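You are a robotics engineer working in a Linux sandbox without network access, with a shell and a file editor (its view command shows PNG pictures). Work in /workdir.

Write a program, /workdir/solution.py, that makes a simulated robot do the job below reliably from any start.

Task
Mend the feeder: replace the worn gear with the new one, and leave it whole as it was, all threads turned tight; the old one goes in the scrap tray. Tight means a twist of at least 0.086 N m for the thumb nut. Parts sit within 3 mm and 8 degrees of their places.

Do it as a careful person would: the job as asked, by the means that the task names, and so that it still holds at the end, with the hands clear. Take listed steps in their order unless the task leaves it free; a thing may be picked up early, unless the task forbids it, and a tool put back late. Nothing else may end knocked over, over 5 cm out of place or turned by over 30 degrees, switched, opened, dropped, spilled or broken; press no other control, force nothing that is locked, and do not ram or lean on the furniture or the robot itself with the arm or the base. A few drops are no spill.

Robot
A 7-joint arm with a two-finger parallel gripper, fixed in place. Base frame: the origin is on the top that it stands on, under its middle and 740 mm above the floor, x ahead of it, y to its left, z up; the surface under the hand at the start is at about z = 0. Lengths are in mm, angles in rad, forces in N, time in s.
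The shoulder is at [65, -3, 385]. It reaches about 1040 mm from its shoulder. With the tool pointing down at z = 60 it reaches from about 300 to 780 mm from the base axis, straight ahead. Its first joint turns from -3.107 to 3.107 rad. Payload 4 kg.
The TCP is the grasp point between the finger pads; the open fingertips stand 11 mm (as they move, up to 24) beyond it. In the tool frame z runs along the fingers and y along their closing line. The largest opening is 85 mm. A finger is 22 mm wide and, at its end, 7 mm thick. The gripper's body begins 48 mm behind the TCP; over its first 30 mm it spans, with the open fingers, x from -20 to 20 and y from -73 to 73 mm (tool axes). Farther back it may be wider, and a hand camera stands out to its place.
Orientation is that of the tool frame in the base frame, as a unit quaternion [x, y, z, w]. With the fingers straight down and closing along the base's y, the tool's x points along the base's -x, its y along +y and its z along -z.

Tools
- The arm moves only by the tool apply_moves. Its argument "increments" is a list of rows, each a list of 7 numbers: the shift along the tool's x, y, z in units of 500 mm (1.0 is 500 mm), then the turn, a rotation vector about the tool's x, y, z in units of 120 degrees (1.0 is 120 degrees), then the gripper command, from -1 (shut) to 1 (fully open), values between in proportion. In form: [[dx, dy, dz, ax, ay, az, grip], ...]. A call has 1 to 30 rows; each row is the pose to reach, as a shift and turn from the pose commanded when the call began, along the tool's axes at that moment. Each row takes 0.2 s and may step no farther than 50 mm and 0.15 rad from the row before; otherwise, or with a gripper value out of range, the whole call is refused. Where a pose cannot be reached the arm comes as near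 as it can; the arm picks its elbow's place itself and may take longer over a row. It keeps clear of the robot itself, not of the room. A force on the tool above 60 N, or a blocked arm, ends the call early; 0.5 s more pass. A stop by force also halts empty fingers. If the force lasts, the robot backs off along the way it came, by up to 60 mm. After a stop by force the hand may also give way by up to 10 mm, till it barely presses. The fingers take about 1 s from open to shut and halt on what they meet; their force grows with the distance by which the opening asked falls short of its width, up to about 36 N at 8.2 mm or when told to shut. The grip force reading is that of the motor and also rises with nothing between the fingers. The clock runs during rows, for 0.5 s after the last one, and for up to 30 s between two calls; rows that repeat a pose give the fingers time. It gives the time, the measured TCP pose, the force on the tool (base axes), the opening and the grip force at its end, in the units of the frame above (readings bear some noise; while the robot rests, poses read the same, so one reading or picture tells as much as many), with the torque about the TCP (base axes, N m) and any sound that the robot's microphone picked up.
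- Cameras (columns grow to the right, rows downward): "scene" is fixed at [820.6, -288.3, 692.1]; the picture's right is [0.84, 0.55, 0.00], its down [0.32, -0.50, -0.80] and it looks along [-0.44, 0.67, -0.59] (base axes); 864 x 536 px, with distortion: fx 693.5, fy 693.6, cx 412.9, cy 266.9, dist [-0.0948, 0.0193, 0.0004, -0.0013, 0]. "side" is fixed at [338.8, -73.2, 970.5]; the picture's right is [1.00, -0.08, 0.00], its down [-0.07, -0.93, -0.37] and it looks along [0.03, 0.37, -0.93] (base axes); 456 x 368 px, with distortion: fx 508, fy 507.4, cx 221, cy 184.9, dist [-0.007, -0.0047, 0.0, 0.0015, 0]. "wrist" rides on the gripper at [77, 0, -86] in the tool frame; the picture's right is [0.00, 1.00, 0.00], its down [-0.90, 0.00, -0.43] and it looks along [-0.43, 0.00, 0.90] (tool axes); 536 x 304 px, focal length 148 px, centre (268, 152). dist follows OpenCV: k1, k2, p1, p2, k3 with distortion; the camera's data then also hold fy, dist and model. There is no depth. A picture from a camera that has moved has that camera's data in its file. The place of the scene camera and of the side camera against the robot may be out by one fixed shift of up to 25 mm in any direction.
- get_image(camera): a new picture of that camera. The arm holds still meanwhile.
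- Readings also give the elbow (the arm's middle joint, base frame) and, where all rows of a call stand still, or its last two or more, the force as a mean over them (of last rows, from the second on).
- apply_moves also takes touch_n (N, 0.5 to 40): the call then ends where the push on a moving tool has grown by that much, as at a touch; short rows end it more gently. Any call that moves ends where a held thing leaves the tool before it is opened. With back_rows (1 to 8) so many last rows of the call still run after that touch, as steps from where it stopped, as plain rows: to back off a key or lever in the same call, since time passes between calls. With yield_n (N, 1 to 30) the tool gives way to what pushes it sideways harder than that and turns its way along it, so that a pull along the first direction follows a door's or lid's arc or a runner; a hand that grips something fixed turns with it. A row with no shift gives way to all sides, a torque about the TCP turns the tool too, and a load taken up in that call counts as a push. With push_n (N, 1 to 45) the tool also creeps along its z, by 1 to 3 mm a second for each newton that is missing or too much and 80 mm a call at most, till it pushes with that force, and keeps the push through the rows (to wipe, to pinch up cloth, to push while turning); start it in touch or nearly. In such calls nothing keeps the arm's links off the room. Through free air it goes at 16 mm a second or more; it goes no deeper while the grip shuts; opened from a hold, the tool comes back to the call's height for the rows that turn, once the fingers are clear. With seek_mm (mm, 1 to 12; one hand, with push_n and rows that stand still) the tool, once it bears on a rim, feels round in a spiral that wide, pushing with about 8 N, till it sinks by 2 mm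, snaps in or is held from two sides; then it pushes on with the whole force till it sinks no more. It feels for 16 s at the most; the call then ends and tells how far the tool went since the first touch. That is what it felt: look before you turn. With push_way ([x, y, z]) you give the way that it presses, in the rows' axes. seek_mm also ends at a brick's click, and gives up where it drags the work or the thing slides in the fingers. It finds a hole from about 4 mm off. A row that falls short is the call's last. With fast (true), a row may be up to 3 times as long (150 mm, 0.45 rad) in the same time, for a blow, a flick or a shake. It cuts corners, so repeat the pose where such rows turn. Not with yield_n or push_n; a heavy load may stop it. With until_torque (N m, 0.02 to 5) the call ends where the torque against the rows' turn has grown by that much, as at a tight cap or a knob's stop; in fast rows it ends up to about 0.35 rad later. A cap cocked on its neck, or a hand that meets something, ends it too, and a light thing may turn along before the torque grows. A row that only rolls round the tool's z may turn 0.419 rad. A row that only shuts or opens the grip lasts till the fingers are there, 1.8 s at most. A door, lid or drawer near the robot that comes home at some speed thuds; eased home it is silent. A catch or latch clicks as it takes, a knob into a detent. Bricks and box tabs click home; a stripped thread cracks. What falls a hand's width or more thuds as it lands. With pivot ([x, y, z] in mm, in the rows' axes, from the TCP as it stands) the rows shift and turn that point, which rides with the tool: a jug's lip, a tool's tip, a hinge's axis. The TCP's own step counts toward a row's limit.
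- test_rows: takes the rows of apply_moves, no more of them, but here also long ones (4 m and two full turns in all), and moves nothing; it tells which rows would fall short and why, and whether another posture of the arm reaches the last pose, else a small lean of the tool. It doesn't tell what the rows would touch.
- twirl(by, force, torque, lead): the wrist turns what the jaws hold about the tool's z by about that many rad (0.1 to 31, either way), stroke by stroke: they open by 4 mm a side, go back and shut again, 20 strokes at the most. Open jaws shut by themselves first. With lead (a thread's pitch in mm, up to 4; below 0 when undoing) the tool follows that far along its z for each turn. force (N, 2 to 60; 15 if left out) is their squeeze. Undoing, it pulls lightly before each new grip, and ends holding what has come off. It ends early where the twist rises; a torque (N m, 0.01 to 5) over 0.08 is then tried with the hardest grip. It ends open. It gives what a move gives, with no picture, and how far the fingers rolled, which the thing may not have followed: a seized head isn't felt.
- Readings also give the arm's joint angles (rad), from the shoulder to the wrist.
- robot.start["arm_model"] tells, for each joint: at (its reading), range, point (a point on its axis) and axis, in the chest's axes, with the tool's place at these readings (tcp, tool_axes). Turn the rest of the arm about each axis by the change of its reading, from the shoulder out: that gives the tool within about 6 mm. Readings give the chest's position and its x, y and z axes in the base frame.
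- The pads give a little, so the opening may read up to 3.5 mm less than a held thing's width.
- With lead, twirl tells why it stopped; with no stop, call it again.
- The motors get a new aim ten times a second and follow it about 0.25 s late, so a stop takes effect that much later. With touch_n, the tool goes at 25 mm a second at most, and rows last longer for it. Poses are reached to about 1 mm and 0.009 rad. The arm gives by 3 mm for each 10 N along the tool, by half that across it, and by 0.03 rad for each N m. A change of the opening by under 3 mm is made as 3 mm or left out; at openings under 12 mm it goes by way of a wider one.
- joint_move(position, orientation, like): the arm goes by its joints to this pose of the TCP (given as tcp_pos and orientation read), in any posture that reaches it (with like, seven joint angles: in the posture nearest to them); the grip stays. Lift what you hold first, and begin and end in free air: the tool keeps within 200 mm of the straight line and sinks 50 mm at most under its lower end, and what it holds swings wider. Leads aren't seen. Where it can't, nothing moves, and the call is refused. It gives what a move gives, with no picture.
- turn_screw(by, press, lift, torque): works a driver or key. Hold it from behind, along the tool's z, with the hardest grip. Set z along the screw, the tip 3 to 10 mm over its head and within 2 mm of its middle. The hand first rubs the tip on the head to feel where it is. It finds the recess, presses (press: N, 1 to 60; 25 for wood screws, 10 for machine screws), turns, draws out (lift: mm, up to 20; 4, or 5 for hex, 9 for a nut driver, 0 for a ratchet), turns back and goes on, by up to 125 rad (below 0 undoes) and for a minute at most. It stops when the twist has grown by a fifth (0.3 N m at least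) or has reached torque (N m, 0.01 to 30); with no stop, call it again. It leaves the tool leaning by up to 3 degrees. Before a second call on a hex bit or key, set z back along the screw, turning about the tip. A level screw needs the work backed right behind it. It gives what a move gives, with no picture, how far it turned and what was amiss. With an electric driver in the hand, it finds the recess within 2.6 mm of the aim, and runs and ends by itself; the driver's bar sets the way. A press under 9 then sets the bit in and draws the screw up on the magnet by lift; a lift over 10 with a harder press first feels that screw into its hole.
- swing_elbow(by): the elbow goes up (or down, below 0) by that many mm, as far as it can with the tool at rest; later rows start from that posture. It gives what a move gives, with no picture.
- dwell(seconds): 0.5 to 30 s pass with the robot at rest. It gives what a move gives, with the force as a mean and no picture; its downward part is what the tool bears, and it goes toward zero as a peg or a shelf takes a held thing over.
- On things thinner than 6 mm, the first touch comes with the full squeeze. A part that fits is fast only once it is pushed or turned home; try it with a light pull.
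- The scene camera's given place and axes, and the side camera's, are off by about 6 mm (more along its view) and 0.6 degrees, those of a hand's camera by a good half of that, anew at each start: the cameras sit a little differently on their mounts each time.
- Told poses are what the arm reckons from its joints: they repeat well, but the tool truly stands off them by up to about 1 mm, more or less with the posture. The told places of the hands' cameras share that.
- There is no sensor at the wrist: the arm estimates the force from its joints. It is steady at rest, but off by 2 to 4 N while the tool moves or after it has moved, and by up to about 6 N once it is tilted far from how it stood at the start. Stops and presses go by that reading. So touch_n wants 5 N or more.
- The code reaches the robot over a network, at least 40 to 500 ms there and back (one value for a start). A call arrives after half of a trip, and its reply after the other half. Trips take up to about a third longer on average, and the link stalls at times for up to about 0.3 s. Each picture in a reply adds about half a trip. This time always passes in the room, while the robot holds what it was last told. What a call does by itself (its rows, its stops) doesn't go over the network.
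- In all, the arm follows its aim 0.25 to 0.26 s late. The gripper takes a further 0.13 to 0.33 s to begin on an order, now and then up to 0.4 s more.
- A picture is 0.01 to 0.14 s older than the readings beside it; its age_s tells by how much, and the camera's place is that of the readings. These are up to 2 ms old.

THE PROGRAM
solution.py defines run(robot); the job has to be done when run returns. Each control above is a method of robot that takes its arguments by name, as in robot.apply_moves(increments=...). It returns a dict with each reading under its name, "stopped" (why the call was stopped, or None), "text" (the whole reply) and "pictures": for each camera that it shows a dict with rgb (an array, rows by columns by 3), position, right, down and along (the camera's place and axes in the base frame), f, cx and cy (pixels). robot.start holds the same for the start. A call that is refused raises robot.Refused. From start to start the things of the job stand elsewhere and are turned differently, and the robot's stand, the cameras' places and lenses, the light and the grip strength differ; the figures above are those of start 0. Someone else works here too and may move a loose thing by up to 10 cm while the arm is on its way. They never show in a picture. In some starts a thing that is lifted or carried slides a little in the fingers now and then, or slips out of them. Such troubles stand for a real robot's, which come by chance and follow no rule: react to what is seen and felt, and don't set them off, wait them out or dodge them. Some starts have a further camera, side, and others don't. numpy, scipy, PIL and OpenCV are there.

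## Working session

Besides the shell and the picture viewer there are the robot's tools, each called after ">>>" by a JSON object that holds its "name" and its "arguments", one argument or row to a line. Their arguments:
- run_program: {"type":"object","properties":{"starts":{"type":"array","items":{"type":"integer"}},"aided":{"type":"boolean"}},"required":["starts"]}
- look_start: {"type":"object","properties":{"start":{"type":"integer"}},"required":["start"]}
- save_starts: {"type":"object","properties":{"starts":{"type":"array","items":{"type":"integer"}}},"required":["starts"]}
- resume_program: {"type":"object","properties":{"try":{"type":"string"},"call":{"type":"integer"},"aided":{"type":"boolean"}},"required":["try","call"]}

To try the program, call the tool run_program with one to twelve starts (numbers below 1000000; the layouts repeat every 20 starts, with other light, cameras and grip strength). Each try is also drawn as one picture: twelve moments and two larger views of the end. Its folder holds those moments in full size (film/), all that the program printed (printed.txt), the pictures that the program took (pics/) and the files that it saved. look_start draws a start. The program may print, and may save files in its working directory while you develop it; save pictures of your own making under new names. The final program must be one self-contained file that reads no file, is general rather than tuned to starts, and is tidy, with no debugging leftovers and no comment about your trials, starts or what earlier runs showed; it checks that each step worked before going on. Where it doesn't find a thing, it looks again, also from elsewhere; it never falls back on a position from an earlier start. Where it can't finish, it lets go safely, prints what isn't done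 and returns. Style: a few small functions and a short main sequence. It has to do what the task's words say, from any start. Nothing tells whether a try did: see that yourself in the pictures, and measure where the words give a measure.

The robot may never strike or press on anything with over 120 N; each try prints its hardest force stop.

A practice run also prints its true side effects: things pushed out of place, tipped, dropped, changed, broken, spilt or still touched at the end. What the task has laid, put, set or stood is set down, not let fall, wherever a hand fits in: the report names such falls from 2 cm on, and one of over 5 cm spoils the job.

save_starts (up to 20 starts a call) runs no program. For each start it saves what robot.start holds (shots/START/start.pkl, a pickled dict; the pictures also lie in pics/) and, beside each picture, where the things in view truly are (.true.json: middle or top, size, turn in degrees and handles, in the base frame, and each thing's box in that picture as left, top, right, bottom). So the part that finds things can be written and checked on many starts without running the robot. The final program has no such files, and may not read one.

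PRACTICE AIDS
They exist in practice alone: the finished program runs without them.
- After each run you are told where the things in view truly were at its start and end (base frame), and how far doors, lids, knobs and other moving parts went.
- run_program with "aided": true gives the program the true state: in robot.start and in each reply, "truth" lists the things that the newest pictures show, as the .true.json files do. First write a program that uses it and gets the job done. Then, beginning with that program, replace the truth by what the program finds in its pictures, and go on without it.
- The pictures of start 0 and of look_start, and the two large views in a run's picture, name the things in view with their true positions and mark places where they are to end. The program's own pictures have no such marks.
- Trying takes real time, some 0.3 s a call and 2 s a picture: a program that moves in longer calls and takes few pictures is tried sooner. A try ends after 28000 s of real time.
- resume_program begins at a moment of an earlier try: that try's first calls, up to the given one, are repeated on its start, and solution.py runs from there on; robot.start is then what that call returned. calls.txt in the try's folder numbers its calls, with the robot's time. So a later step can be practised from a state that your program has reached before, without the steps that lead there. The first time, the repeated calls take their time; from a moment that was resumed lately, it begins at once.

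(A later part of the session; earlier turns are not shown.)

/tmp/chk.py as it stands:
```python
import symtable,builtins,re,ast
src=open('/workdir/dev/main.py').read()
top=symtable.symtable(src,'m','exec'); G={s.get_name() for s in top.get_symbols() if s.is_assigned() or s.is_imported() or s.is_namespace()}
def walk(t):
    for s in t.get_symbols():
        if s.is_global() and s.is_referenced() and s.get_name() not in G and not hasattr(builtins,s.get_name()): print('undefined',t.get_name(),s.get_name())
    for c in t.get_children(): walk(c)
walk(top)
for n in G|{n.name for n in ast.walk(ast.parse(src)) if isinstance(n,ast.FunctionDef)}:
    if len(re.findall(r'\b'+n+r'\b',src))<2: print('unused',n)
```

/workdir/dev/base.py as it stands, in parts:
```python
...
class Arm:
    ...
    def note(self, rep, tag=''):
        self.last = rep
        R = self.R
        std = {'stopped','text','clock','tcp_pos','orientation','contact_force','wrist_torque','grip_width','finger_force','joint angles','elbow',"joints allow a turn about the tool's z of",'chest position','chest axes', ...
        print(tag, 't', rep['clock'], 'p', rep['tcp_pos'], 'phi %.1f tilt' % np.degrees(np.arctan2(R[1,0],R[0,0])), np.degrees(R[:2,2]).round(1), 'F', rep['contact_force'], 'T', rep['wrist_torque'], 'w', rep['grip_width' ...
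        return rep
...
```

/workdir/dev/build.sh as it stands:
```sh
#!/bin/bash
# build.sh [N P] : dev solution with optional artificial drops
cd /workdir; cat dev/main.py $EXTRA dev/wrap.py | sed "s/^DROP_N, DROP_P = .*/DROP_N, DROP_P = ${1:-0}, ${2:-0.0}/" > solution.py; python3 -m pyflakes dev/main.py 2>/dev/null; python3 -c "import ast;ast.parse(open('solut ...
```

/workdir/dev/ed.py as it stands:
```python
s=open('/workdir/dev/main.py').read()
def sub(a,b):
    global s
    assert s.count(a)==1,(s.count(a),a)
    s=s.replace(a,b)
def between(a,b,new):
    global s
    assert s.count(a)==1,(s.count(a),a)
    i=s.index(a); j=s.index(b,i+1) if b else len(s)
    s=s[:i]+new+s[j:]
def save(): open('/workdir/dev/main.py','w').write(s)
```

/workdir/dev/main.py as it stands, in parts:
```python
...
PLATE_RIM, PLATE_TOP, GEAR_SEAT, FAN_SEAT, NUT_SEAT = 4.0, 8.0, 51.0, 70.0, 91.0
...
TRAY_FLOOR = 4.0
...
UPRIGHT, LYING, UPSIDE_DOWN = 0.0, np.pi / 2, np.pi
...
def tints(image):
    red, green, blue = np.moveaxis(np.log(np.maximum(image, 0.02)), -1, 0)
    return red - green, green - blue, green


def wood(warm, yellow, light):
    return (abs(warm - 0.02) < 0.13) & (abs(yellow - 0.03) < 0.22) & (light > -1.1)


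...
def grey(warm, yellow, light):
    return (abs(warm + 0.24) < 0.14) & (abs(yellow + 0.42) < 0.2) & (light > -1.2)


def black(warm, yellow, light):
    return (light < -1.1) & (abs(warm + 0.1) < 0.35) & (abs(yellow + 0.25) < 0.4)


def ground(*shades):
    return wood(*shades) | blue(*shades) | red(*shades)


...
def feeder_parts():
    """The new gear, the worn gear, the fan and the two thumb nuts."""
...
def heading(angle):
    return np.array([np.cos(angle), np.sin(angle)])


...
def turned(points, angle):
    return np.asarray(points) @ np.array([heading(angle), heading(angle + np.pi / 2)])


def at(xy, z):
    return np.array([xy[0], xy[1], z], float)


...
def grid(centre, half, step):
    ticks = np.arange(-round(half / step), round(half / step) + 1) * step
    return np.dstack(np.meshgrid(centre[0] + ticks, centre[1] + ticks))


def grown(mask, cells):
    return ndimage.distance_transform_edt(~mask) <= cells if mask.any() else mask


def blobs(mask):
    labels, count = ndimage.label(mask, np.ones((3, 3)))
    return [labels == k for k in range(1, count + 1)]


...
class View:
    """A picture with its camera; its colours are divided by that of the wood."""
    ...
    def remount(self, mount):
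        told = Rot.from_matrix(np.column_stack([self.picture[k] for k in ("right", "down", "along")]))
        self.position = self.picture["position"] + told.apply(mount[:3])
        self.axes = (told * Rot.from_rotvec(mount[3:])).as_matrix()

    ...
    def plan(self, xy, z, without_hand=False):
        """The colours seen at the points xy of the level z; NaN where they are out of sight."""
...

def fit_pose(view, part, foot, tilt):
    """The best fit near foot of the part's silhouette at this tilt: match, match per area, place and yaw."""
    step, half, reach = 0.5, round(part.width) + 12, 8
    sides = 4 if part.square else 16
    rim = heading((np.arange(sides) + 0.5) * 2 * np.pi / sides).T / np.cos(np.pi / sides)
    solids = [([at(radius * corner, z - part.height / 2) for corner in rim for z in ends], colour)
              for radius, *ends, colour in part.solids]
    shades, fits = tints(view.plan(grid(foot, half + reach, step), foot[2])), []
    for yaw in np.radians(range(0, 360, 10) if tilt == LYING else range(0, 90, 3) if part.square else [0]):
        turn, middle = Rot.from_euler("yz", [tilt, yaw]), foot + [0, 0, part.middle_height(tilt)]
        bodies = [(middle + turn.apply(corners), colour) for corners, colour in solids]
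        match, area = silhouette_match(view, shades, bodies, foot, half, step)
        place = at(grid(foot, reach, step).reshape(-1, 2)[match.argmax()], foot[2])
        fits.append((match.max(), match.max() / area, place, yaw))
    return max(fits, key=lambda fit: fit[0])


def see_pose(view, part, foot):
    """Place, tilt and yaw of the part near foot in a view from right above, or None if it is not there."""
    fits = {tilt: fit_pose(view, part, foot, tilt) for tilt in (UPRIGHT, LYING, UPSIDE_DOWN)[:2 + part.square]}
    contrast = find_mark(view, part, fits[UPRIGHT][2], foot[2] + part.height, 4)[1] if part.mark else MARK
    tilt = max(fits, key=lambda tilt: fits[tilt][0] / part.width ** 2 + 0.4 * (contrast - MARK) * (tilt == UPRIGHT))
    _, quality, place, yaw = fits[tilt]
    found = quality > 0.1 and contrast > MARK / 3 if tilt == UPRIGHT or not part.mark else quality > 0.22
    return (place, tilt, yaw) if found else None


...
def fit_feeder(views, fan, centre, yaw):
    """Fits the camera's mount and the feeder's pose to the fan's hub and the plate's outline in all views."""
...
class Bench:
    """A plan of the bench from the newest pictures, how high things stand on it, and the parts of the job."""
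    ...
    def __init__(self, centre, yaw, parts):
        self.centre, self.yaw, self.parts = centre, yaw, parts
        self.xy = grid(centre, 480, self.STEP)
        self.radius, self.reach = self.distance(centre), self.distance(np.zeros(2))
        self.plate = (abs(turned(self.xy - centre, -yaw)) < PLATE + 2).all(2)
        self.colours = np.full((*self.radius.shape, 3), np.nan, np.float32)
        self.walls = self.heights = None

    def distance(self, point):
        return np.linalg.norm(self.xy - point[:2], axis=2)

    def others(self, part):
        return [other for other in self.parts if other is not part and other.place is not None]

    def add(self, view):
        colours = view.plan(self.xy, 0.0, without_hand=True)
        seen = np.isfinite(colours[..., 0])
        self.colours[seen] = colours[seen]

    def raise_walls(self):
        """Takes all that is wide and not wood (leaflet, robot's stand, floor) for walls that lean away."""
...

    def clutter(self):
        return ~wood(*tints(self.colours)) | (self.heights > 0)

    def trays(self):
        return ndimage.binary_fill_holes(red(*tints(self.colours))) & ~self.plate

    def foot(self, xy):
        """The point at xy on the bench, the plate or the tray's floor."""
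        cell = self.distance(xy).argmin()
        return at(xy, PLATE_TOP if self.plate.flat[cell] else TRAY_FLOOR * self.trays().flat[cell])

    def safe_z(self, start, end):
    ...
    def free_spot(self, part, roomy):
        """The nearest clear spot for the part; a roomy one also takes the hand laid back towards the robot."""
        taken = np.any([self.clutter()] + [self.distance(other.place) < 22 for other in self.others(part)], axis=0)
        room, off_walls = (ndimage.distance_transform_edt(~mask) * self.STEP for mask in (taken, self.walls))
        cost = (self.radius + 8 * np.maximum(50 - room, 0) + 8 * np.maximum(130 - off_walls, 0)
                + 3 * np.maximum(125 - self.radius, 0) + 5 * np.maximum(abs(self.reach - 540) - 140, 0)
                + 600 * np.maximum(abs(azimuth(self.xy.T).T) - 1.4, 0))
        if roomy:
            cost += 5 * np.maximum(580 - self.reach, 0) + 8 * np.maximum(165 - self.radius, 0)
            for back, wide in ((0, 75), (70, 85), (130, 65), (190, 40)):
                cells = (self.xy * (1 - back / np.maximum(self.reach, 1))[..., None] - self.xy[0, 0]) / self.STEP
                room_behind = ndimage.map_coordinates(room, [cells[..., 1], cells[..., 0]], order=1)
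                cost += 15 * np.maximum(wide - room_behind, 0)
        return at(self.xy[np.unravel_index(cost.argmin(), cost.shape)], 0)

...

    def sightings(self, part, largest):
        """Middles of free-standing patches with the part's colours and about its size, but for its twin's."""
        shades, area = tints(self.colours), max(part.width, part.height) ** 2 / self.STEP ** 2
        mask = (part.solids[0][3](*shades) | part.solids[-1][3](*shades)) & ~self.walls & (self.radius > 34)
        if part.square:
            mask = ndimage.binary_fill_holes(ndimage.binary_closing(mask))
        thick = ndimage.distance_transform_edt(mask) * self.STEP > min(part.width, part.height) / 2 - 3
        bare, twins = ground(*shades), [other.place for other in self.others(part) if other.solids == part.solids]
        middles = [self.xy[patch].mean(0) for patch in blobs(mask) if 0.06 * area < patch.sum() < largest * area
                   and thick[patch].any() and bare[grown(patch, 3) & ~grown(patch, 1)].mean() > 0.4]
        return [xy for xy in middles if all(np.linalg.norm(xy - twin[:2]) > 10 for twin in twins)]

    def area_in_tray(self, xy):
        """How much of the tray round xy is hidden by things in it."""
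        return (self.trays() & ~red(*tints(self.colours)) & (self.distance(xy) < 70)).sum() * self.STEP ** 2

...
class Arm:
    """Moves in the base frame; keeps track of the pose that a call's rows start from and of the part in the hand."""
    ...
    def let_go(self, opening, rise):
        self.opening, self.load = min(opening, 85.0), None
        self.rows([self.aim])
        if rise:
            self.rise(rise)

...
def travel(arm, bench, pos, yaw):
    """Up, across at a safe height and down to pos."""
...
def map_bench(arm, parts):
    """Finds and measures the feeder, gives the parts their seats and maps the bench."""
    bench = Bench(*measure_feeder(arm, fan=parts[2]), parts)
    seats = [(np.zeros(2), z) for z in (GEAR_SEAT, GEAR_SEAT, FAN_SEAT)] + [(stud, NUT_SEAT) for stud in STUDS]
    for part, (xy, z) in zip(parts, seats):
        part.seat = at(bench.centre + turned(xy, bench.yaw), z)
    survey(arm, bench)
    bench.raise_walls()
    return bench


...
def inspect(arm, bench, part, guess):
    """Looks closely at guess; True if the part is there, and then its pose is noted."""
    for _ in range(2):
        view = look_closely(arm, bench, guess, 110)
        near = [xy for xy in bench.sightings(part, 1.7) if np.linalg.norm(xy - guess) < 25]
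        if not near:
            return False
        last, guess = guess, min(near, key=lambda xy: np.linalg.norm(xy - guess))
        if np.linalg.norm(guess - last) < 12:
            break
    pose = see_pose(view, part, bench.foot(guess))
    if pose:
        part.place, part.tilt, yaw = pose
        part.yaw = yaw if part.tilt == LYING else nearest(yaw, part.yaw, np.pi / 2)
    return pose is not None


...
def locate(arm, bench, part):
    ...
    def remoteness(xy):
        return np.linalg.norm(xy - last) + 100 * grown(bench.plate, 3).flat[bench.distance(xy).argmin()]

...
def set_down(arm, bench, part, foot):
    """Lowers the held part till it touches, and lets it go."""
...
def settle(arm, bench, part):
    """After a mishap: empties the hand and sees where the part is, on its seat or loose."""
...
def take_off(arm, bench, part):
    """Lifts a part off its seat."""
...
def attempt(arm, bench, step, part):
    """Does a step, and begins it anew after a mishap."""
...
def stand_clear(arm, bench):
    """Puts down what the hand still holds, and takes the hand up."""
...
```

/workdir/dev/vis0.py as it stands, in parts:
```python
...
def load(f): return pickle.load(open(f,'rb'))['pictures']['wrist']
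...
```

View /workdir/runs/034_start867/film.png

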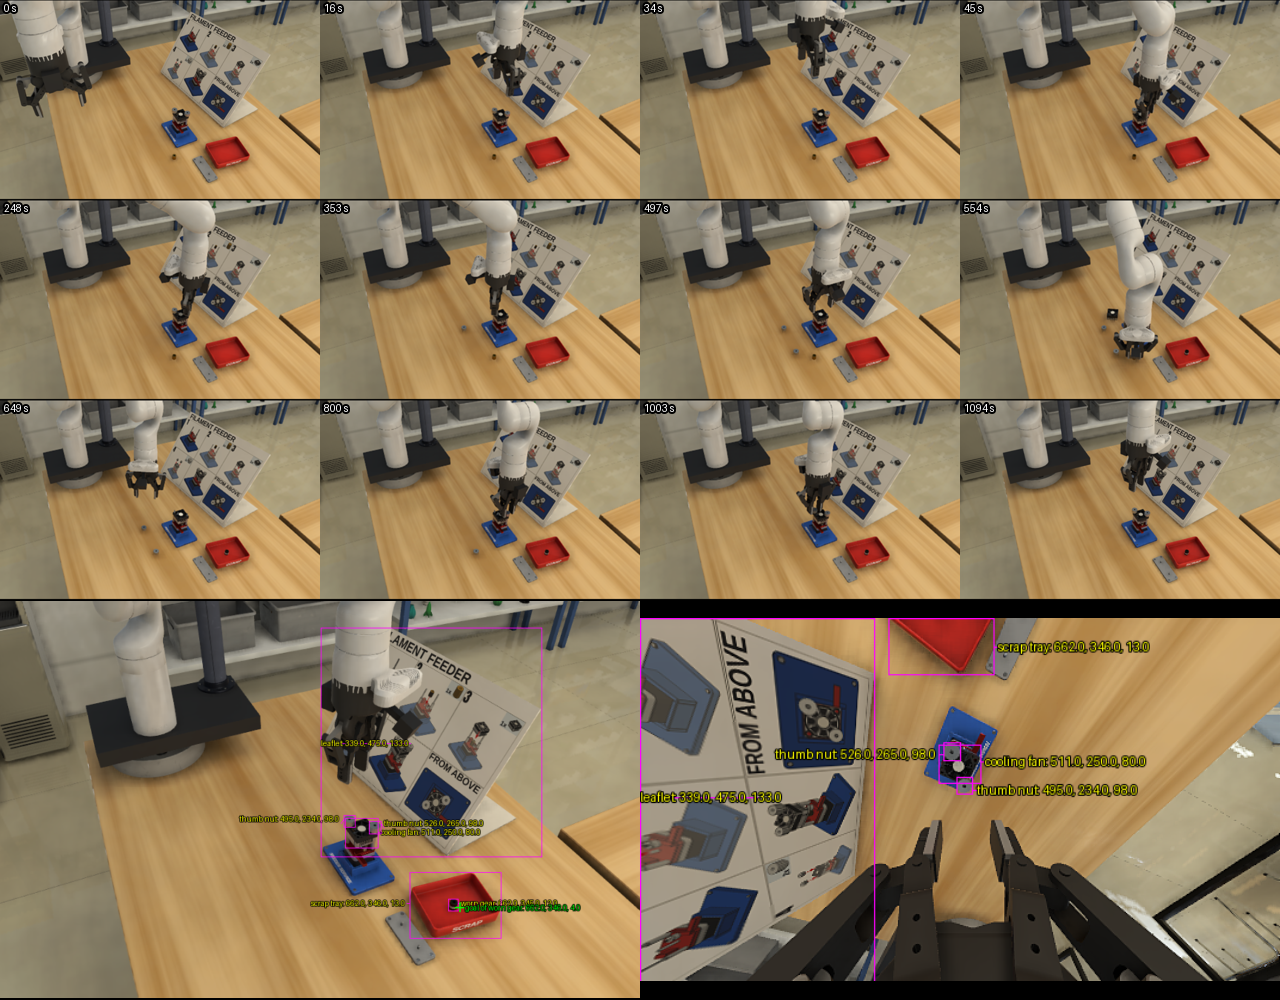

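>>> {"name": "run_program", "arguments": {
  "starts": [1170,1271,1372,1473,1574,1675,1776,1877,1978,2079]
}}

```text
start 1170: the program ran to its end; ended at 1122 s after 200 calls; force stops 0; side effects: none; picture: runs/035_start1170/film.png
truly, at the start (base frame, mm): new gear middle [349.0, -127.0, 8.0], turned -37.0 degrees; cooling fan middle [431.0, -7.0, 81.0], turned -45.0 degrees; thumb nut middle [453.0, -7.0, 98.0], turned -45.0 degrees; thumb nut middle [409.0, -7.0, 98.0], turned -45.0 degrees; worn gear middle [431.0, -7.0, 59.0], turned -45.0 degrees; scrap tray top [640.0, -67.0, 4.0], turned -45.0 degrees; leaflet middle [482.0, 231.0, 133.0], turned -37.0 degrees; scrap tray middle [640.0, -67.0, 13.0], turned -45.0 degrees
truly, at the end (base frame, mm): new gear middle [431.0, -7.0, 59.0], turned -179.0 degrees; cooling fan middle [431.0, -7.0, 80.0], turned -45.0 degrees; thumb nut middle [453.0, -7.0, 98.0], turned -161.0 degrees; thumb nut middle [409.0, -7.0, 98.0], turned 60.0 degrees; worn gear middle [639.0, -69.0, 12.0], turned -45.0 degrees; scrap tray top [640.0, -67.0, 4.0], turned -45.0 degrees; leaflet middle [482.0, 231.0, 133.0], turned -37.0 degrees; scrap tray middle [640.0, -67.0, 13.0], turned -45.0 degrees
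The feeder is mended.

start 1271: the program ran to its end; ended at 1061 s after 203 calls; force stops 0; side effects: none; picture: runs/035_start1271/film.png
truly, at the start (base frame, mm): new gear middle [704.0, 30.0, 8.0], turned 78.0 degrees; cooling fan middle [510.0, -100.0, 81.0], turned 0.0 degrees; thumb nut middle [526.0, -85.0, 98.0], turned 0.0 degrees; thumb nut middle [494.0, -116.0, 98.0], turned 0.0 degrees; scrap tray top [611.0, -206.0, 4.0], turned -89.0 degrees; leaflet middle [448.0, 120.0, 133.0], turned 2.0 degrees; scrap tray middle [611.0, -206.0, 13.0], turned -89.0 degrees
truly, at the end (base frame, mm): new gear middle [510.0, -100.0, 59.0], turned 63.0 degrees; cooling fan middle [510.0, -100.0, 80.0], turned 0.0 degrees; thumb nut middle [525.0, -85.0, 98.0], turned 160.0 degrees; thumb nut middle [495.0, -116.0, 98.0], turned 61.0 degrees; worn gear middle [612.0, -206.0, 12.0], turned 0.0 degrees; scrap tray top [611.0, -206.0, 4.0], turned -89.0 degrees; scrap tray middle [611.0, -206.0, 13.0], turned -89.0 degrees; leaflet middle [448.0, 120.0, 133.0], turned 2.0 degrees
The feeder is mended.

start 1372: the program ran to its end; ended at 1114 s after 513 calls; force stops 0; side effects: none; picture: runs/035_start1372/film.png
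truly, at the start (base frame, mm): new gear middle [573.0, -263.0, 8.0], turned -4.0 degrees; cooling fan middle [502.0, -78.0, 81.0], turned -45.0 degrees; thumb nut middle [524.0, -78.0, 98.0], turned -45.0 degrees; thumb nut middle [480.0, -78.0, 98.0], turned -45.0 degrees; scrap tray top [711.0, -138.0, 4.0], turned -45.0 degrees
truly, at the end (base frame, mm): new gear middle [502.0, -78.0, 59.0], turned 2.0 degrees; cooling fan middle [555.0, -192.0, 11.0], turned -30.0 degrees; thumb nut middle [438.0, -185.0, 7.0], turned 131.0 degrees; thumb nut middle [396.0, -140.0, 9.0], turned 123.0 degrees; worn gear middle [712.0, -140.0, 12.0], turned -45.0 degrees; scrap tray top [711.0, -138.0, 4.0], turned -45.0 degrees; leaflet middle [570.0, 151.0, 133.0], turned -29.0 degrees; scrap tray middle [711.0, -138.0, 13.0], turned -45.0 degrees
Again: the second nut is not in the fingers.
Again: the fan is not in the fingers.
Again: the fan was not found.
Again: the fan was not found.
Again: the fan was not found.
Again: the fan was not found.
Again: the fan was not found.
Again: the fan was not found.
Again: the fan was not found.
Stopped: too many mishaps with the fan. Not done: mount the fan, mount the first nut, mount the second nut, tighten the first nut, tighten the second nut

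start 1473: the program ran to its end; ended at 1182 s after 226 calls; force stops 0; side effects: none; picture: runs/035_start1473/film.png
truly, at the start (base frame, mm): new gear middle [406.0, 344.0, 8.0], turned 89.0 degrees; cooling fan middle [410.0, 200.0, 81.0], turned 0.0 degrees; thumb nut middle [426.0, 215.0, 98.0], turned 0.0 degrees; thumb nut middle [395.0, 184.0, 98.0], turned 0.0 degrees; scrap tray top [538.0, 296.0, 4.0], turned -12.0 degrees; scrap tray middle [538.0, 296.0, 13.0], turned -12.0 degrees
truly, at the end (base frame, mm): new gear middle [410.0, 200.0, 59.0], turned 179.0 degrees; cooling fan middle [410.0, 200.0, 80.0], turned 1.0 degrees; thumb nut middle [426.0, 215.0, 98.0], turned -179.0 degrees; thumb nut middle [395.0, 184.0, 98.0], turned 50.0 degrees; worn gear middle [539.0, 296.0, 12.0], turned 0.0 degrees; scrap tray top [538.0, 296.0, 4.0], turned -12.0 degrees; scrap tray middle [538.0, 296.0, 13.0], turned -12.0 degrees; leaflet middle [324.0, 471.0, 133.0], turned -1.0 degrees
Again: the fan has moved.
The feeder is mended.

start 1574: the program ran to its end; ended at 1127 s after 206 calls; force stops 0; side effects: none; picture: runs/035_start1574/film.png
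truly, at the start (base frame, mm): new gear middle [207.0, 248.0, 8.0], turned -166.0 degrees; cooling fan middle [310.0, 250.0, 81.0], turned 0.0 degrees; thumb nut middle [326.0, 265.0, 98.0], turned 0.0 degrees; thumb nut middle [295.0, 234.0, 98.0], turned 0.0 degrees; scrap tray top [500.0, 355.0, 4.0], turned 0.0 degrees; leaflet middle [227.0, 525.0, 133.0], turned 1.0 degrees
truly, at the end (base frame, mm): new gear middle [310.0, 250.0, 59.0], turned 30.0 degrees; cooling fan middle [310.0, 250.0, 80.0], turned 0.0 degrees; thumb nut middle [326.0, 265.0, 98.0], turned -61.0 degrees; thumb nut middle [295.0, 234.0, 98.0], turned 123.0 degrees; worn gear middle [502.0, 355.0, 12.0], turned 0.0 degrees; scrap tray top [500.0, 355.0, 4.0], turned 0.0 degrees; scrap tray middle [500.0, 355.0, 13.0], turned 0.0 degrees; leaflet middle [227.0, 525.0, 133.0], turned 1.0 degrees
The feeder is mended.

start 1675: the program ran to its end; ended at 1063 s after 198 calls; force stops 0; side effects: none; picture: runs/035_start1675/film.png
truly, at the start (base frame, mm): new gear middle [492.0, 353.0, 8.0], turned 31.0 degrees; cooling fan middle [460.0, 250.0, 81.0], turned 0.0 degrees; thumb nut middle [476.0, 265.0, 98.0], turned 0.0 degrees; thumb nut middle [445.0, 234.0, 98.0], turned 0.0 degrees; worn gear middle [460.0, 250.0, 59.0], turned 0.0 degrees; scrap tray top [650.0, 355.0, 4.0], turned 0.0 degrees
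truly, at the end (base frame, mm): new gear middle [460.0, 250.0, 59.0], turned 78.0 degrees; cooling fan middle [460.0, 250.0, 80.0], turned 0.0 degrees; thumb nut middle [476.0, 265.0, 98.0], turned -142.0 degrees; thumb nut middle [445.0, 234.0, 98.0], turned 163.0 degrees; worn gear middle [651.0, 355.0, 12.0], turned 0.0 degrees; scrap tray top [650.0, 355.0, 4.0], turned 0.0 degrees; leaflet middle [342.0, 511.0, 133.0], turned -4.0 degrees; scrap tray middle [650.0, 355.0, 13.0], turned 0.0 degrees
The feeder is mended.

start 1776: the program ran to its end; ended at 1064 s after 202 calls; force stops 0; side effects: none; picture: runs/035_start1776/film.png
truly, at the start (base frame, mm): new gear middle [666.0, -166.0, 8.0], turned -27.0 degrees; cooling fan middle [573.0, -148.0, 81.0], turned -45.0 degrees; thumb nut middle [595.0, -148.0, 98.0], turned -45.0 degrees; thumb nut middle [551.0, -148.0, 98.0], turned -45.0 degrees; worn gear middle [573.0, -148.0, 59.0], turned -45.0 degrees; scrap tray top [551.0, -282.0, 4.0], turned 35.0 degrees; scrap tray middle [551.0, -282.0, 13.0], turned 35.0 degrees
truly, at the end (base frame, mm): new gear middle [573.0, -148.0, 59.0], turned 62.0 degrees; cooling fan middle [573.0, -148.0, 80.0], turned -45.0 degrees; thumb nut middle [595.0, -148.0, 98.0], turned 137.0 degrees; thumb nut middle [551.0, -148.0, 98.0], turned -109.0 degrees; worn gear middle [551.0, -283.0, 12.0], turned -45.0 degrees; scrap tray top [551.0, -282.0, 4.0], turned 35.0 degrees; scrap tray middle [551.0, -282.0, 13.0], turned 35.0 degrees; leaflet middle [648.0, 53.0, 133.0], turned -51.0 degrees
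The feeder is mended.

start 1877: the program ran to its end; ended at 1116 s after 199 calls; force stops 0; side effects: none; picture: runs/035_start1877/film.png
truly, at the start (base frame, mm): new gear middle [450.0, 170.0, 8.0], turned 135.0 degrees; cooling fan middle [360.0, 200.0, 81.0], turned 0.0 degrees; thumb nut middle [376.0, 215.0, 98.0], turned 0.0 degrees; thumb nut middle [345.0, 184.0, 98.0], turned 0.0 degrees; scrap tray top [550.0, 305.0, 4.0], turned 0.0 degrees; leaflet middle [244.0, 395.0, 133.0], turned 10.0 degrees; scrap tray middle [550.0, 305.0, 13.0], turned 0.0 degrees
truly, at the end (base frame, mm): new gear middle [360.0, 200.0, 59.0], turned 149.0 degrees; cooling fan middle [359.0, 199.0, 80.0], turned 0.0 degrees; thumb nut middle [376.0, 215.0, 98.0], turned -106.0 degrees; thumb nut middle [345.0, 184.0, 98.0], turned 111.0 degrees; worn gear middle [549.0, 305.0, 12.0], turned 30.0 degrees; scrap tray top [550.0, 305.0, 4.0], turned 0.0 degrees; leaflet middle [244.0, 395.0, 133.0], turned 10.0 degrees; scrap tray middle [550.0, 305.0, 13.0], turned 0.0 degrees
The feeder is mended.

start 1978: the program ran to its end; ended at 1068 s after 201 calls; force stops 0; side effects: none; picture: runs/035_start1978/film.png
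truly, at the start (base frame, mm): new gear middle [291.0, 343.0, 8.0], turned -121.0 degrees; cooling fan middle [460.0, 300.0, 81.0], turned 0.0 degrees; thumb nut middle [476.0, 315.0, 98.0], turned 0.0 degrees; thumb nut middle [445.0, 284.0, 98.0], turned 0.0 degrees; scrap tray top [441.0, 194.0, 4.0], turned 174.0 degrees; scrap tray middle [441.0, 194.0, 13.0], turned 174.0 degrees
truly, at the end (base frame, mm): new gear middle [460.0, 300.0, 59.0], turned -122.0 degrees; cooling fan middle [459.0, 301.0, 80.0], turned 0.0 degrees; thumb nut middle [476.0, 315.0, 98.0], turned -180.0 degrees; thumb nut middle [445.0, 284.0, 98.0], turned -55.0 degrees; worn gear middle [442.0, 194.0, 12.0], turned 0.0 degrees; scrap tray top [441.0, 194.0, 4.0], turned 174.0 degrees; scrap tray middle [441.0, 194.0, 13.0], turned 174.0 degrees; leaflet middle [360.0, 503.0, 133.0], turned -1.0 degrees
The feeder is mended.

start 2079: the program ran to its end; ended at 1052 s after 204 calls; force stops 0; side effects: none; picture: runs/035_start2079/film.png
truly, at the start (base frame, mm): new gear middle [382.0, 281.0, 8.0], turned 146.0 degrees; cooling fan middle [510.0, 300.0, 81.0], turned 0.0 degrees; thumb nut middle [526.0, 315.0, 98.0], turned 0.0 degrees; thumb nut middle [495.0, 284.0, 98.0], turned 0.0 degrees; worn gear middle [510.0, 300.0, 59.0], turned 0.0 degrees; scrap tray top [650.0, 382.0, 4.0], turned 4.0 degrees; leaflet middle [323.0, 544.0, 133.0], turned -7.0 degrees
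truly, at the end (base frame, mm): new gear middle [510.0, 300.0, 59.0], turned 90.0 degrees; cooling fan middle [511.0, 300.0, 80.0], turned 0.0 degrees; thumb nut middle [526.0, 315.0, 98.0], turned 174.0 degrees; thumb nut middle [495.0, 284.0, 98.0], turned 159.0 degrees; worn gear middle [646.0, 380.0, 12.0], turned 0.0 degrees; scrap tray top [650.0, 382.0, 4.0], turned 4.0 degrees; scrap tray middle [650.0, 382.0, 13.0], turned 4.0 degrees; leaflet middle [323.0, 544.0, 133.0], turned -7.0 degrees
The feeder is mended.
```

View /workdir/runs/035_start1372/film.png

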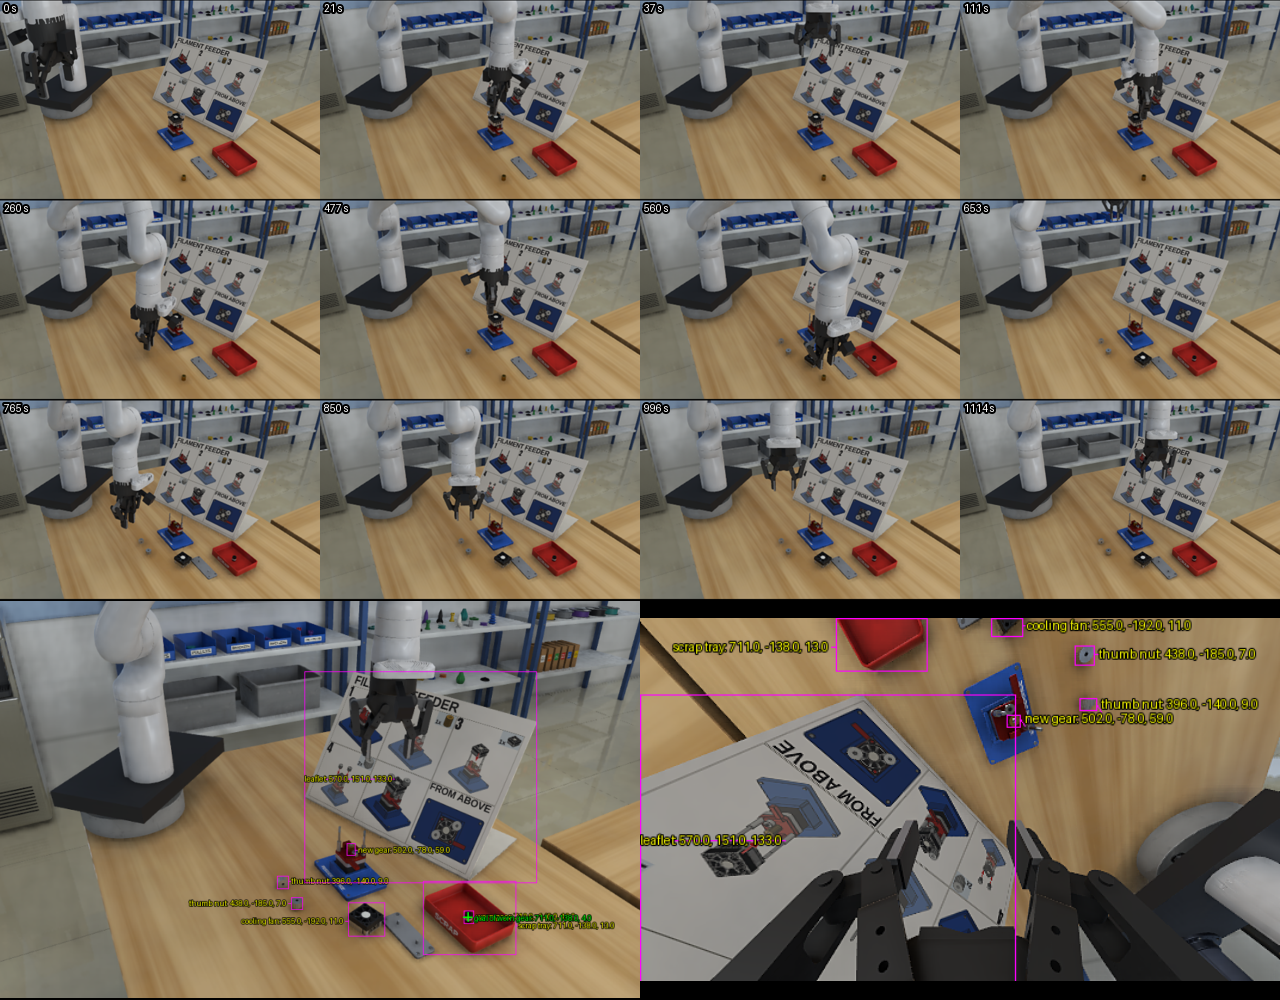

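```bash
cd /workdir && cp solution.py dev/final_v1.py && ls runs/035_start1372/pics | grep png | tr '\n' ' '; echo; grep -n get_image runs/035_start1372/calls.txt | head -40 | tr '\n' ';'; cat runs/035_start1372/pics/$(ls runs/035_start1372/pics | grep wrist.json | sed -n 3p)
```

```text
000_scene.png 000_side.png 000_wrist.png 004_wrist.png 006_wrist.png 010_wrist.png 012_wrist.png 015_wrist.png 017_wrist.png 020_wrist.png 022_wrist.png 026_wrist.png 028_wrist.png 031_wrist.png 048_wrist.png 071_wrist.png 079_wrist.png 081_wrist.png 091_wrist.png 105_wrist.png 107_wrist.png 115_wrist.png 117_wrist.png 121_wrist.png 141_wrist.png 144_wrist.png 147_wrist.png 158_wrist.png 160_wrist.png 163_wrist.png 165_wrist.png 169_wrist.png 171_wrist.png 173_wrist.png 175_wrist.png 178_wrist.png 181_wrist.png 184_wrist.png 187_wrist.png 191_wrist.png 194_wrist.png 197_wrist.png 200_wrist.png 203_wrist.png 206_wrist.png 209_wrist.png 217_wrist.png 219_wrist.png 223_wrist.png 225_wrist.png 228_wrist.png 230_wrist.png 232_wrist.png 234_wrist.png 237_wrist.png 240_wrist.png 244_wrist.png 248_wrist.png 251_wrist.png 254_wrist.png 257_wrist.png 261_wrist.png 263_wrist.png 269_wrist.png 271_wrist.png 274_wrist.png 277_wrist.png 280_wrist.png 283_wrist.png 285_wrist.png 287_wrist.png 290_wrist.png 292_wrist.png 295_wrist.png 298_wrist.png 300_wrist.png 302_wrist.png 305_wrist.png 308_wrist.png 310_wrist.png 312_wrist.png 314_wrist.png 321_wrist.png 323_wrist.png 326_wrist.png 328_wrist.png 331_wrist.png 333_wrist.png 335_wrist.png 337_wrist.png 340_wrist.png 344_wrist.png 347_wrist.png 350_wrist.png 353_wrist.png 356_wrist.png 359_wrist.png 362_wrist.png 365_wrist.png 371_wrist.png 374_wrist.png 377_wrist.png 379_wrist.png 382_wrist.png 384_wrist.png 386_wrist.png 388_wrist.png 391_wrist.png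 394_wrist.png 397_wrist.png 400_wrist.png 403_wrist.png 406_wrist.png 411_wrist.png 415_wrist.png 420_wrist.png 424_wrist.png 430_wrist.png 432_wrist.png 435_wrist.png 437_wrist.png 440_wrist.png 442_wrist.png 444_wrist.png 446_wrist.png 449_wrist.png 453_wrist.png 456_wrist.png 459_wrist.png 462_wrist.png 465_wrist.png 468_wrist.png 471_wrist.png 474_wrist.png 477_wrist.png 480_wrist.png 488_wrist.png 490_wrist.png 494_wrist.png 496_wrist.png 499_wrist.png 501_wrist.png 503_wrist.png 505_wrist.png 508_wrist.png 511_wrist.png 515_wrist.png 518_wrist.png 521_wrist.png 524_wrist.png 527_wrist.png 530_wrist.png 533_wrist.png 537_wrist.png 540_wrist.png 
3:3 8.2 s get_image;5:5 9.9 s get_image;8:8 15.5 s get_image;10:10 16.8 s get_image;12:12 21.1 s get_image;14:14 22.5 s get_image;16:16 26.8 s get_image;18:18 28.1 s get_image;21:21 32.1 s get_image;23:23 34.7 s get_image;25:25 37.3 s get_image;38:38 259.4 s get_image;57:57 489.5 s get_image;65:65 500.5 s get_image;67:67 501.5 s get_image;76:76 518.8 s get_image;89:89 542.7 s get_image;91:91 543.8 s get_image;99:99 555.8 s get_image;101:101 557.6 s get_image;104:104 560.9 s get_image;123:123 592.7 s get_image;126:126 595.5 s get_image;129:129 598.8 s get_image;140:140 612.7 s get_image;142:142 614.0 s get_image;145:145 616.4 s get_image;147:147 618.3 s get_image;150:150 622.5 s get_image;152:152 625.0 s get_image;154:154 627.6 s get_image;156:156 630.2 s get_image;159:159 634.6 s get_image;162:162 639.3 s get_image;165:165 643.0 s get_image;168:168 647.8 s get_image;171:171 653.1 s get_image;174:174 658.7 s get_image;177:177 662.7 s get_image;180:180 665.9 s get_image;{"position": [508.5, -79.7, 396.3], "right": [-0.2028, -0.9792, -0.0004], "down": [-0.8859, 0.1833, 0.4263], "along": [-0.4173, 0.0868, -0.9047], "f": 147.7,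 "cx": 268.0, "cy": 152.0, "age_s": 0.021}
```

```bash
cd /workdir && cat > dev/t30.py <<'EOF'
import sys,glob,json,numpy as np,cv2
sys.path.insert(0,'/workdir/dev')
import main as M
from PIL import Image
def pic(f):
    d=json.load(open(f[:-4]+'.json')); d={k:(np.array(v) if isinstance(v,list) else v) for k,v in d.items()}
    d['rgb']=np.array(Image.open(f).convert('RGB')); return d
fs=sorted(glob.glob('runs/035_start1372/pics/*_wrist.png'))[1:]
parts=M.feeder_parts(); V=[M.View(pic(f)) for f in fs[:32]]
mount,c,y,s=M.fit_feeder(V[2:8],parts[2],np.array([502.,-78]),-np.pi/4); print(c,y,s)
b=M.Bench(c,y,parts)
for v in V: v.remount(mount)
for v in V[8:11]: b.add(v)
b.raise_walls(); ims=[]
def snap():
    sh=M.tints(b.colours); im=np.nan_to_num(b.colours)*[150,115,70]
    m=np.dstack([M.grey(*sh)*255,M.black(*sh)*255,b.walls*255])
    ims.append(np.vstack([x[90:190,120:240] for x in (im,m)]).clip(0,255))
snap()
for k in range(11,28):
    b.add(V[k])
    if k>=24: print(fs[k][-13:],V[k].position.round(),[x.round() for x in b.sightings(parts[2],4)],[x.round() for x in b.sightings(parts[2],1.7)])
    if k in (25,26,27): snap()
Image.fromarray(np.uint8(np.hstack(ims))).resize((1440,600),0).save('/tmp/a.png')
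EOF
python3 dev/t30.py
```

```text
[502.5430363  -77.44541952] -0.7832844658452277 0.4772491468193412
158_wrist.png [ 522. -196.  193.] [array([ 601., -195.])] []
160_wrist.png [ 599. -191.  192.] [array([ 599., -196.])] []
163_wrist.png [ 523. -197.  312.] [array([ 604., -196.]), array([ 437., -185.])] [array([ 437., -185.])]
165_wrist.png [ 432. -184.  192.] [array([ 604., -196.]), array([ 440., -186.]), array([ 394., -138.])] [array([ 440., -186.]), array([ 394., -138.])]
```

View /tmp/a.png

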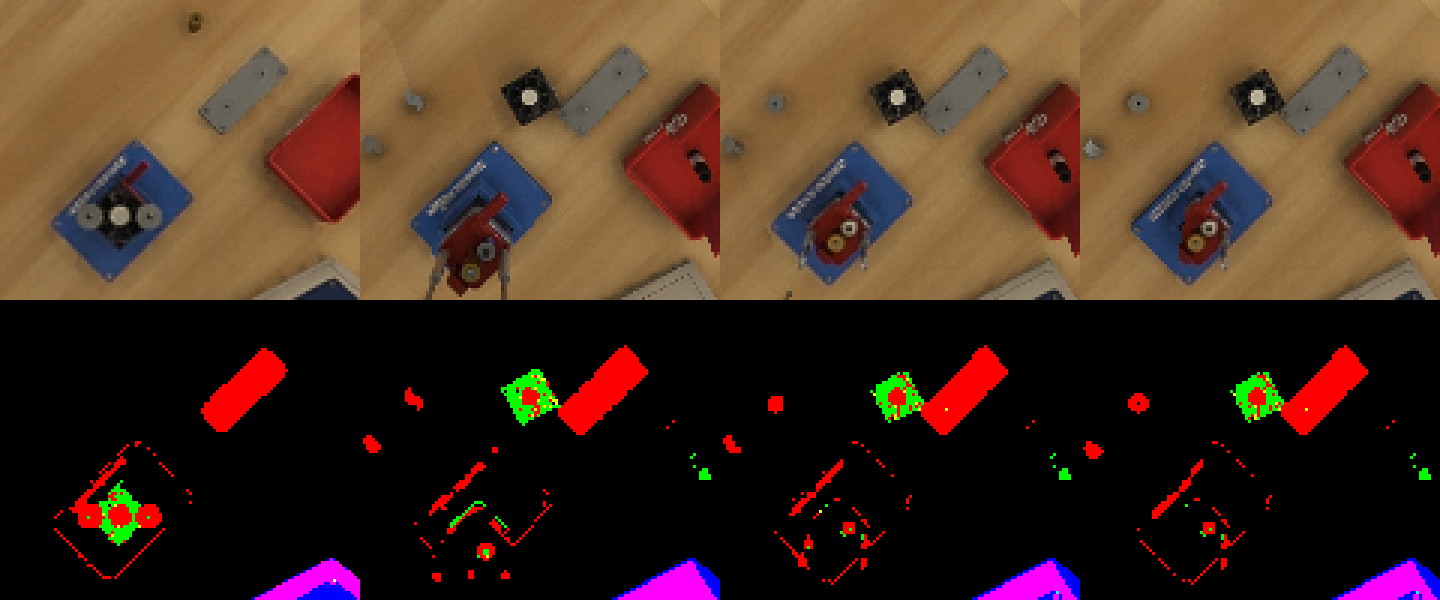

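```bash
cd /workdir/dev && cat > /tmp/e.py <<'EOF'
from ed import *
import ed, re
sub('''def fit_pose(view, part, foot, tilt):
''','''def fit_pose(view, bench, part, foot, tilt):
''')
sub('''    shades, fits = tints(view.plan(grid(foot, half + reach, step), foot[2])), []
''','''    xy, fits = grid(foot, half + reach, step), []
    shades = tints(np.where(bench.sample(bench.taken(part), xy)[..., None], 1, view.plan(xy, foot[2])))
''')
sub('''def see_pose(view, part, foot):
    """Place, tilt and yaw of the part near foot in a view from right above, or None if it is not there."""
    fits = {tilt: fit_pose(view, part, foot, tilt) for tilt in (UPRIGHT, LYING, UPSIDE_DOWN)[:2 + part.square]}
''','''def see_pose(view, bench, part, foot):
    """Place, tilt and yaw of the part near foot in a view from right above, or None if it is not there."""
    fits = {tilt: fit_pose(view, bench, part, foot, tilt) for tilt in (UPRIGHT, LYING, UPSIDE_DOWN)[:2 + part.square]}
''')
sub('''see_pose(view, part, bench.foot(guess))''','''see_pose(view, bench, part, bench.foot(guess))''')
sub('''        self.walls = self.heights = None
''','''        self.walls = self.heights = self.litter = None
''')
sub('''    def others(self, part):
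''','''    def sample(self, layer, xy):
        """The values of a layer of the plan at the points xy."""
        cells = np.clip(np.round((xy - self.xy[0, 0]) / self.STEP), 0, len(layer) - 1).astype(int)
        return layer[cells[..., 1], cells[..., 0]]

    def others(self, part):
''')
sub('''    def clutter(self):
''','''    def note_litter(self):
        """Notes what has the colours of the feeder's parts while these are all still on it."""
        shades = tints(self.colours)
        alike = ndimage.binary_fill_holes((grey(*shades) | black(*shades)) & ~self.walls & ~grown(self.plate, 2))
        self.litter = [patch for patch in blobs(alike) if patch.sum() * self.STEP ** 2 > 600]

    def taken(self, part):
        """Where things other than the part lie: the feeder's tower, litter that is still there, the other parts."""
        bare = wood(*tints(self.colours))
        things = [self.radius < 30] + [patch for patch in self.litter if bare[patch].mean() < 0.3]
        for other in self.others(part):
            local = turned(self.xy - other.place[:2], -other.yaw)
            things.append(np.linalg.norm(local, np.inf if other.square else 2, axis=2) < other.width / 2 + 1)
        return np.any(things, axis=0)

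    def clutter(self):
''')
sub('''        cell = self.distance(xy).argmin()
        return at(xy, PLATE_TOP if self.plate.flat[cell] else TRAY_FLOOR * self.trays().flat[cell])
''','''        return at(xy, PLATE_TOP if self.sample(self.plate, xy) else TRAY_FLOOR * self.sample(self.trays(), xy))
''')
sub('''        taken = np.any([self.clutter()] + [self.distance(other.place) < 22 for other in self.others(part)], axis=0)
        room, off_walls = (ndimage.distance_transform_edt(~mask) * self.STEP for mask in (taken, self.walls))
''','''        full = np.any([self.clutter()] + [self.distance(other.place) < 22 for other in self.others(part)], axis=0)
        room, off_walls = (ndimage.distance_transform_edt(~mask) * self.STEP for mask in (full, self.walls))
''')
between('''                cells = (self.xy * (1 - back''','''        return at(self.xy[np.unravel''','''                behind = self.xy * (1 - back / np.maximum(self.reach, 1))[..., None]
                cost += 15 * np.maximum(wide - self.sample(room, behind), 0)
''')
between('''    def sightings(self''','''    def area_in_tray''','''    def sightings(self, part, largest):
        """Middles of free-standing patches with the part's colours and about its size."""
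        shades, area = tints(self.colours), max(part.width, part.height) ** 2 / self.STEP ** 2
        mask = (part.solids[0][3](*shades) | part.solids[-1][3](*shades)) & ~self.walls & ~grown(self.taken(part), 1.5)
        if part.square:
            mask = ndimage.binary_fill_holes(ndimage.binary_closing(mask))
        thick = ndimage.distance_transform_edt(mask) * self.STEP > min(part.width, part.height) / 2 - 3
        bare = ground(*shades)
        return [self.xy[patch].mean(0) for patch in blobs(mask) if 0.06 * area < patch.sum() < largest * area
                and thick[patch].any() and bare[grown(patch, 3) & ~grown(patch, 1)].mean() > 0.4]

''')
sub('''    bench.raise_walls()
''','''    bench.raise_walls()
    bench.note_litter()
''')
sub('''100 * grown(bench.plate, 3).flat[bench.distance(xy).argmin()]''','''100 * bench.sample(grown(bench.plate, 3), xy)''')
save()
EOF
PYTHONPATH=. python3 /tmp/e.py; python3 /tmp/chk.py; awk 'length>120{print NR": "$0}' main.py; cd ..; sed -i 's/b.raise_walls(); ims/b.raise_walls(); b.note_litter(); print([p.sum()*9 for p in b.litter]); ims/' dev/t30.py; cat >> dev/t30.py <<'EOF'
import time
b.add(V[24]); t=time.time(); g=b.sightings(parts[2],1.7); print(g, M.see_pose(V[24],b,parts[2],b.foot(g[0])), time.time()-t)
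EOF
python3 dev/t30.py
```

```text
unused run
[502.5430363  -77.44541952] -0.7832844658452277 0.4772491468193412
[np.int64(3294), np.int64(2376)]
158_wrist.png [ 522. -196.  193.] [array([ 559., -192.]), array([507., -38.])] [array([ 559., -192.]), array([507., -38.])]
160_wrist.png [ 599. -191.  192.] [array([ 551., -192.]), array([507., -38.])] [array([ 551., -192.]), array([507., -38.])]
163_wrist.png [ 523. -197.  312.] [array([ 558., -192.]), array([ 437., -185.])] [array([ 558., -192.]), array([ 437., -185.])]
165_wrist.png [ 432. -184.  192.] [array([ 558., -192.]), array([ 440., -186.]), array([ 394., -138.])] [array([ 558., -192.]), array([ 440., -186.]), array([ 394., -138.])]
[array([ 558.78934172, -191.80009932]), array([ 436.5430363 , -185.44541952]), array([ 393.96611322, -138.48388106]), array([506.78441561, -37.61783331])] (array([ 555.28934172, -191.30009932,    0.        ]), 0.0, np.float64(1.0471975511965976)) 0.907217264175415
```

```bash
cd /workdir/dev && cat > /tmp/e.py <<'EOF'
from ed import *
between('    def taken(self, part):','    def clutter(self):','''    def taken(self, part):
        """Where loose things other than the part lie: litter that is still there, and the other parts."""
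        bare = wood(*tints(self.colours))
        things = [patch for patch in self.litter if bare[patch].mean() < 0.3]
        for other in self.others(part):
            local = turned(self.xy - other.place[:2], -other.yaw)
            things.append(np.linalg.norm(local, np.inf if other.square else 2, axis=2) < other.width / 2 + 1)
        return np.any([np.zeros_like(bare), *things], axis=0)

''')
sub('''        return [other for other in self.parts if other is not part and other.place is not None]
''','''        """The other loose parts whose places are known."""
        return [other for other in self.parts if other is not part and not other.seated and other.place is not None]
''')
sub('''        mask = (part.solids[0][3](*shades) | part.solids[-1][3](*shades)) & ~self.walls & ~grown(self.taken(part), 1.5)
''','''        mask = part.solids[0][3](*shades) | part.solids[-1][3](*shades)
        mask &= (self.radius > 34) & ~self.walls & ~grown(self.taken(part), 1.5)
''')
save()
EOF
PYTHONPATH=. python3 /tmp/e.py; cd ..; python3 dev/t30.py
cat > dev/x10.py <<'EOF'


_see_pose = see_pose
def see_pose(view, bench, part, foot):
    r = _see_pose(view, bench, part, foot)
    note('see', part.name, foot, r and (r[0], round(r[1] * 57.3), round(r[2] * 57.3)))
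    return r


def run(robot):
    """Parts are put right beside the strip or each other, and their places forgotten."""
    arm = Arm(robot)
    parts = gear, worn, fan, first, second = feeder_parts()
    bench = map_bench(arm, parts)
    rng = np.random.default_rng()
    strips = [p for p in bench.litter if 2500 < p.sum() * 9 < 4500 and bench.radius[p].min() < 330]
    print('litter', [(int(p.sum() * 9), bench.xy[p].mean(0).round().tolist()) for p in bench.litter])

    def beside(part, mask, gap):
        d = ndimage.distance_transform_edt(~mask) * 3
        rest = bench.clutter() & ~grown(mask, 3) | np.any([bench.distance(o.place) < 22 for o in bench.others(part)] + [mask & False], axis=0) & ~grown(mask, 6)
        room = ndimage.distance_transform_edt(~rest) * 3
        walls = ndimage.distance_transform_edt(~bench.walls) * 3
        ok = (abs(d - gap) < 1.3) & (room > 30 + part.width / 2) & (bench.reach < 740) & (bench.reach > 330) & (walls > 90)
        if not ok.any():
            print('no room', part.name)
            return bench.free_spot(part, False)
        return at(rng.choice(bench.xy[ok]), 0)

    def put(part, mask, gap, lay=False):
        take_off(arm, bench, part)
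        spot = beside(part, mask, gap) if mask is not None else bench.free_spot(part, False)
        if lay:
            travel(arm, bench, at(spot, 110), arm.yaw)
            arm.let_go(part.width + 8, 5); part.place = spot
        else:
            set_down(arm, bench, part, spot)
        true = part.place.copy()
        part.place = part.place + at(rng.choice([8, 35]) * heading(rng.random() * 6.3), 0)
        part.mishaps = 1
        settle(arm, bench, part)
        print(part.name, 'lay' * lay, (part.place - true).round(1)[:2], round(part.tilt * 57.3))

    strip = strips[0] if strips else None
    put(first, strip, 10.5)
    if rng.random() < 0.5:
        put(second, bench.distance(first.place) < 3, 17)
    else:
        put(second, strip, 12, lay=True)
    put(fan, strip, 25)
    take_off(arm, bench, worn)
    set_down(arm, bench, worn, beside(worn, abs(turned(bench.xy - fan.place[:2], -fan.yaw)).max(2) < 20, 13))
    true = worn.place.copy(); worn.place[:2] += 30 * heading(rng.random() * 6.3); worn.mishaps = 1
    settle(arm, bench, worn)
    print(worn.name, (worn.place - true).round(1)[:2], round(worn.tilt * 57.3))
    attempt(arm, bench, scrap, worn)
    for p in (gear, fan, first, second): attempt(arm, bench, mount, p)
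    print('done')
    stand_clear(arm, bench)
EOF
EXTRA=dev/x10.py dev/build.sh
```

```text
[502.5430363  -77.44541952] -0.7832844658452277 0.4772491468193412
[np.int64(3294), np.int64(2376)]
158_wrist.png [ 522. -196.  193.] [array([ 559., -192.])] [array([ 559., -192.])]
160_wrist.png [ 599. -191.  192.] [array([ 551., -192.])] [array([ 551., -192.])]
163_wrist.png [ 523. -197.  312.] [array([ 558., -192.]), array([ 437., -185.])] [array([ 558., -192.]), array([ 437., -185.])]
165_wrist.png [ 432. -184.  192.] [array([ 558., -192.]), array([ 440., -186.]), array([ 394., -138.])] [array([ 558., -192.]), array([ 440., -186.]), array([ 394., -138.])]
[array([ 558.78934172, -191.80009932]), array([ 436.5430363 , -185.44541952]), array([ 393.96611322, -138.48388106])] (array([ 555.28934172, -191.30009932,    0.        ]), 0.0, np.float64(1.0471975511965976)) 0.8459422588348389
```

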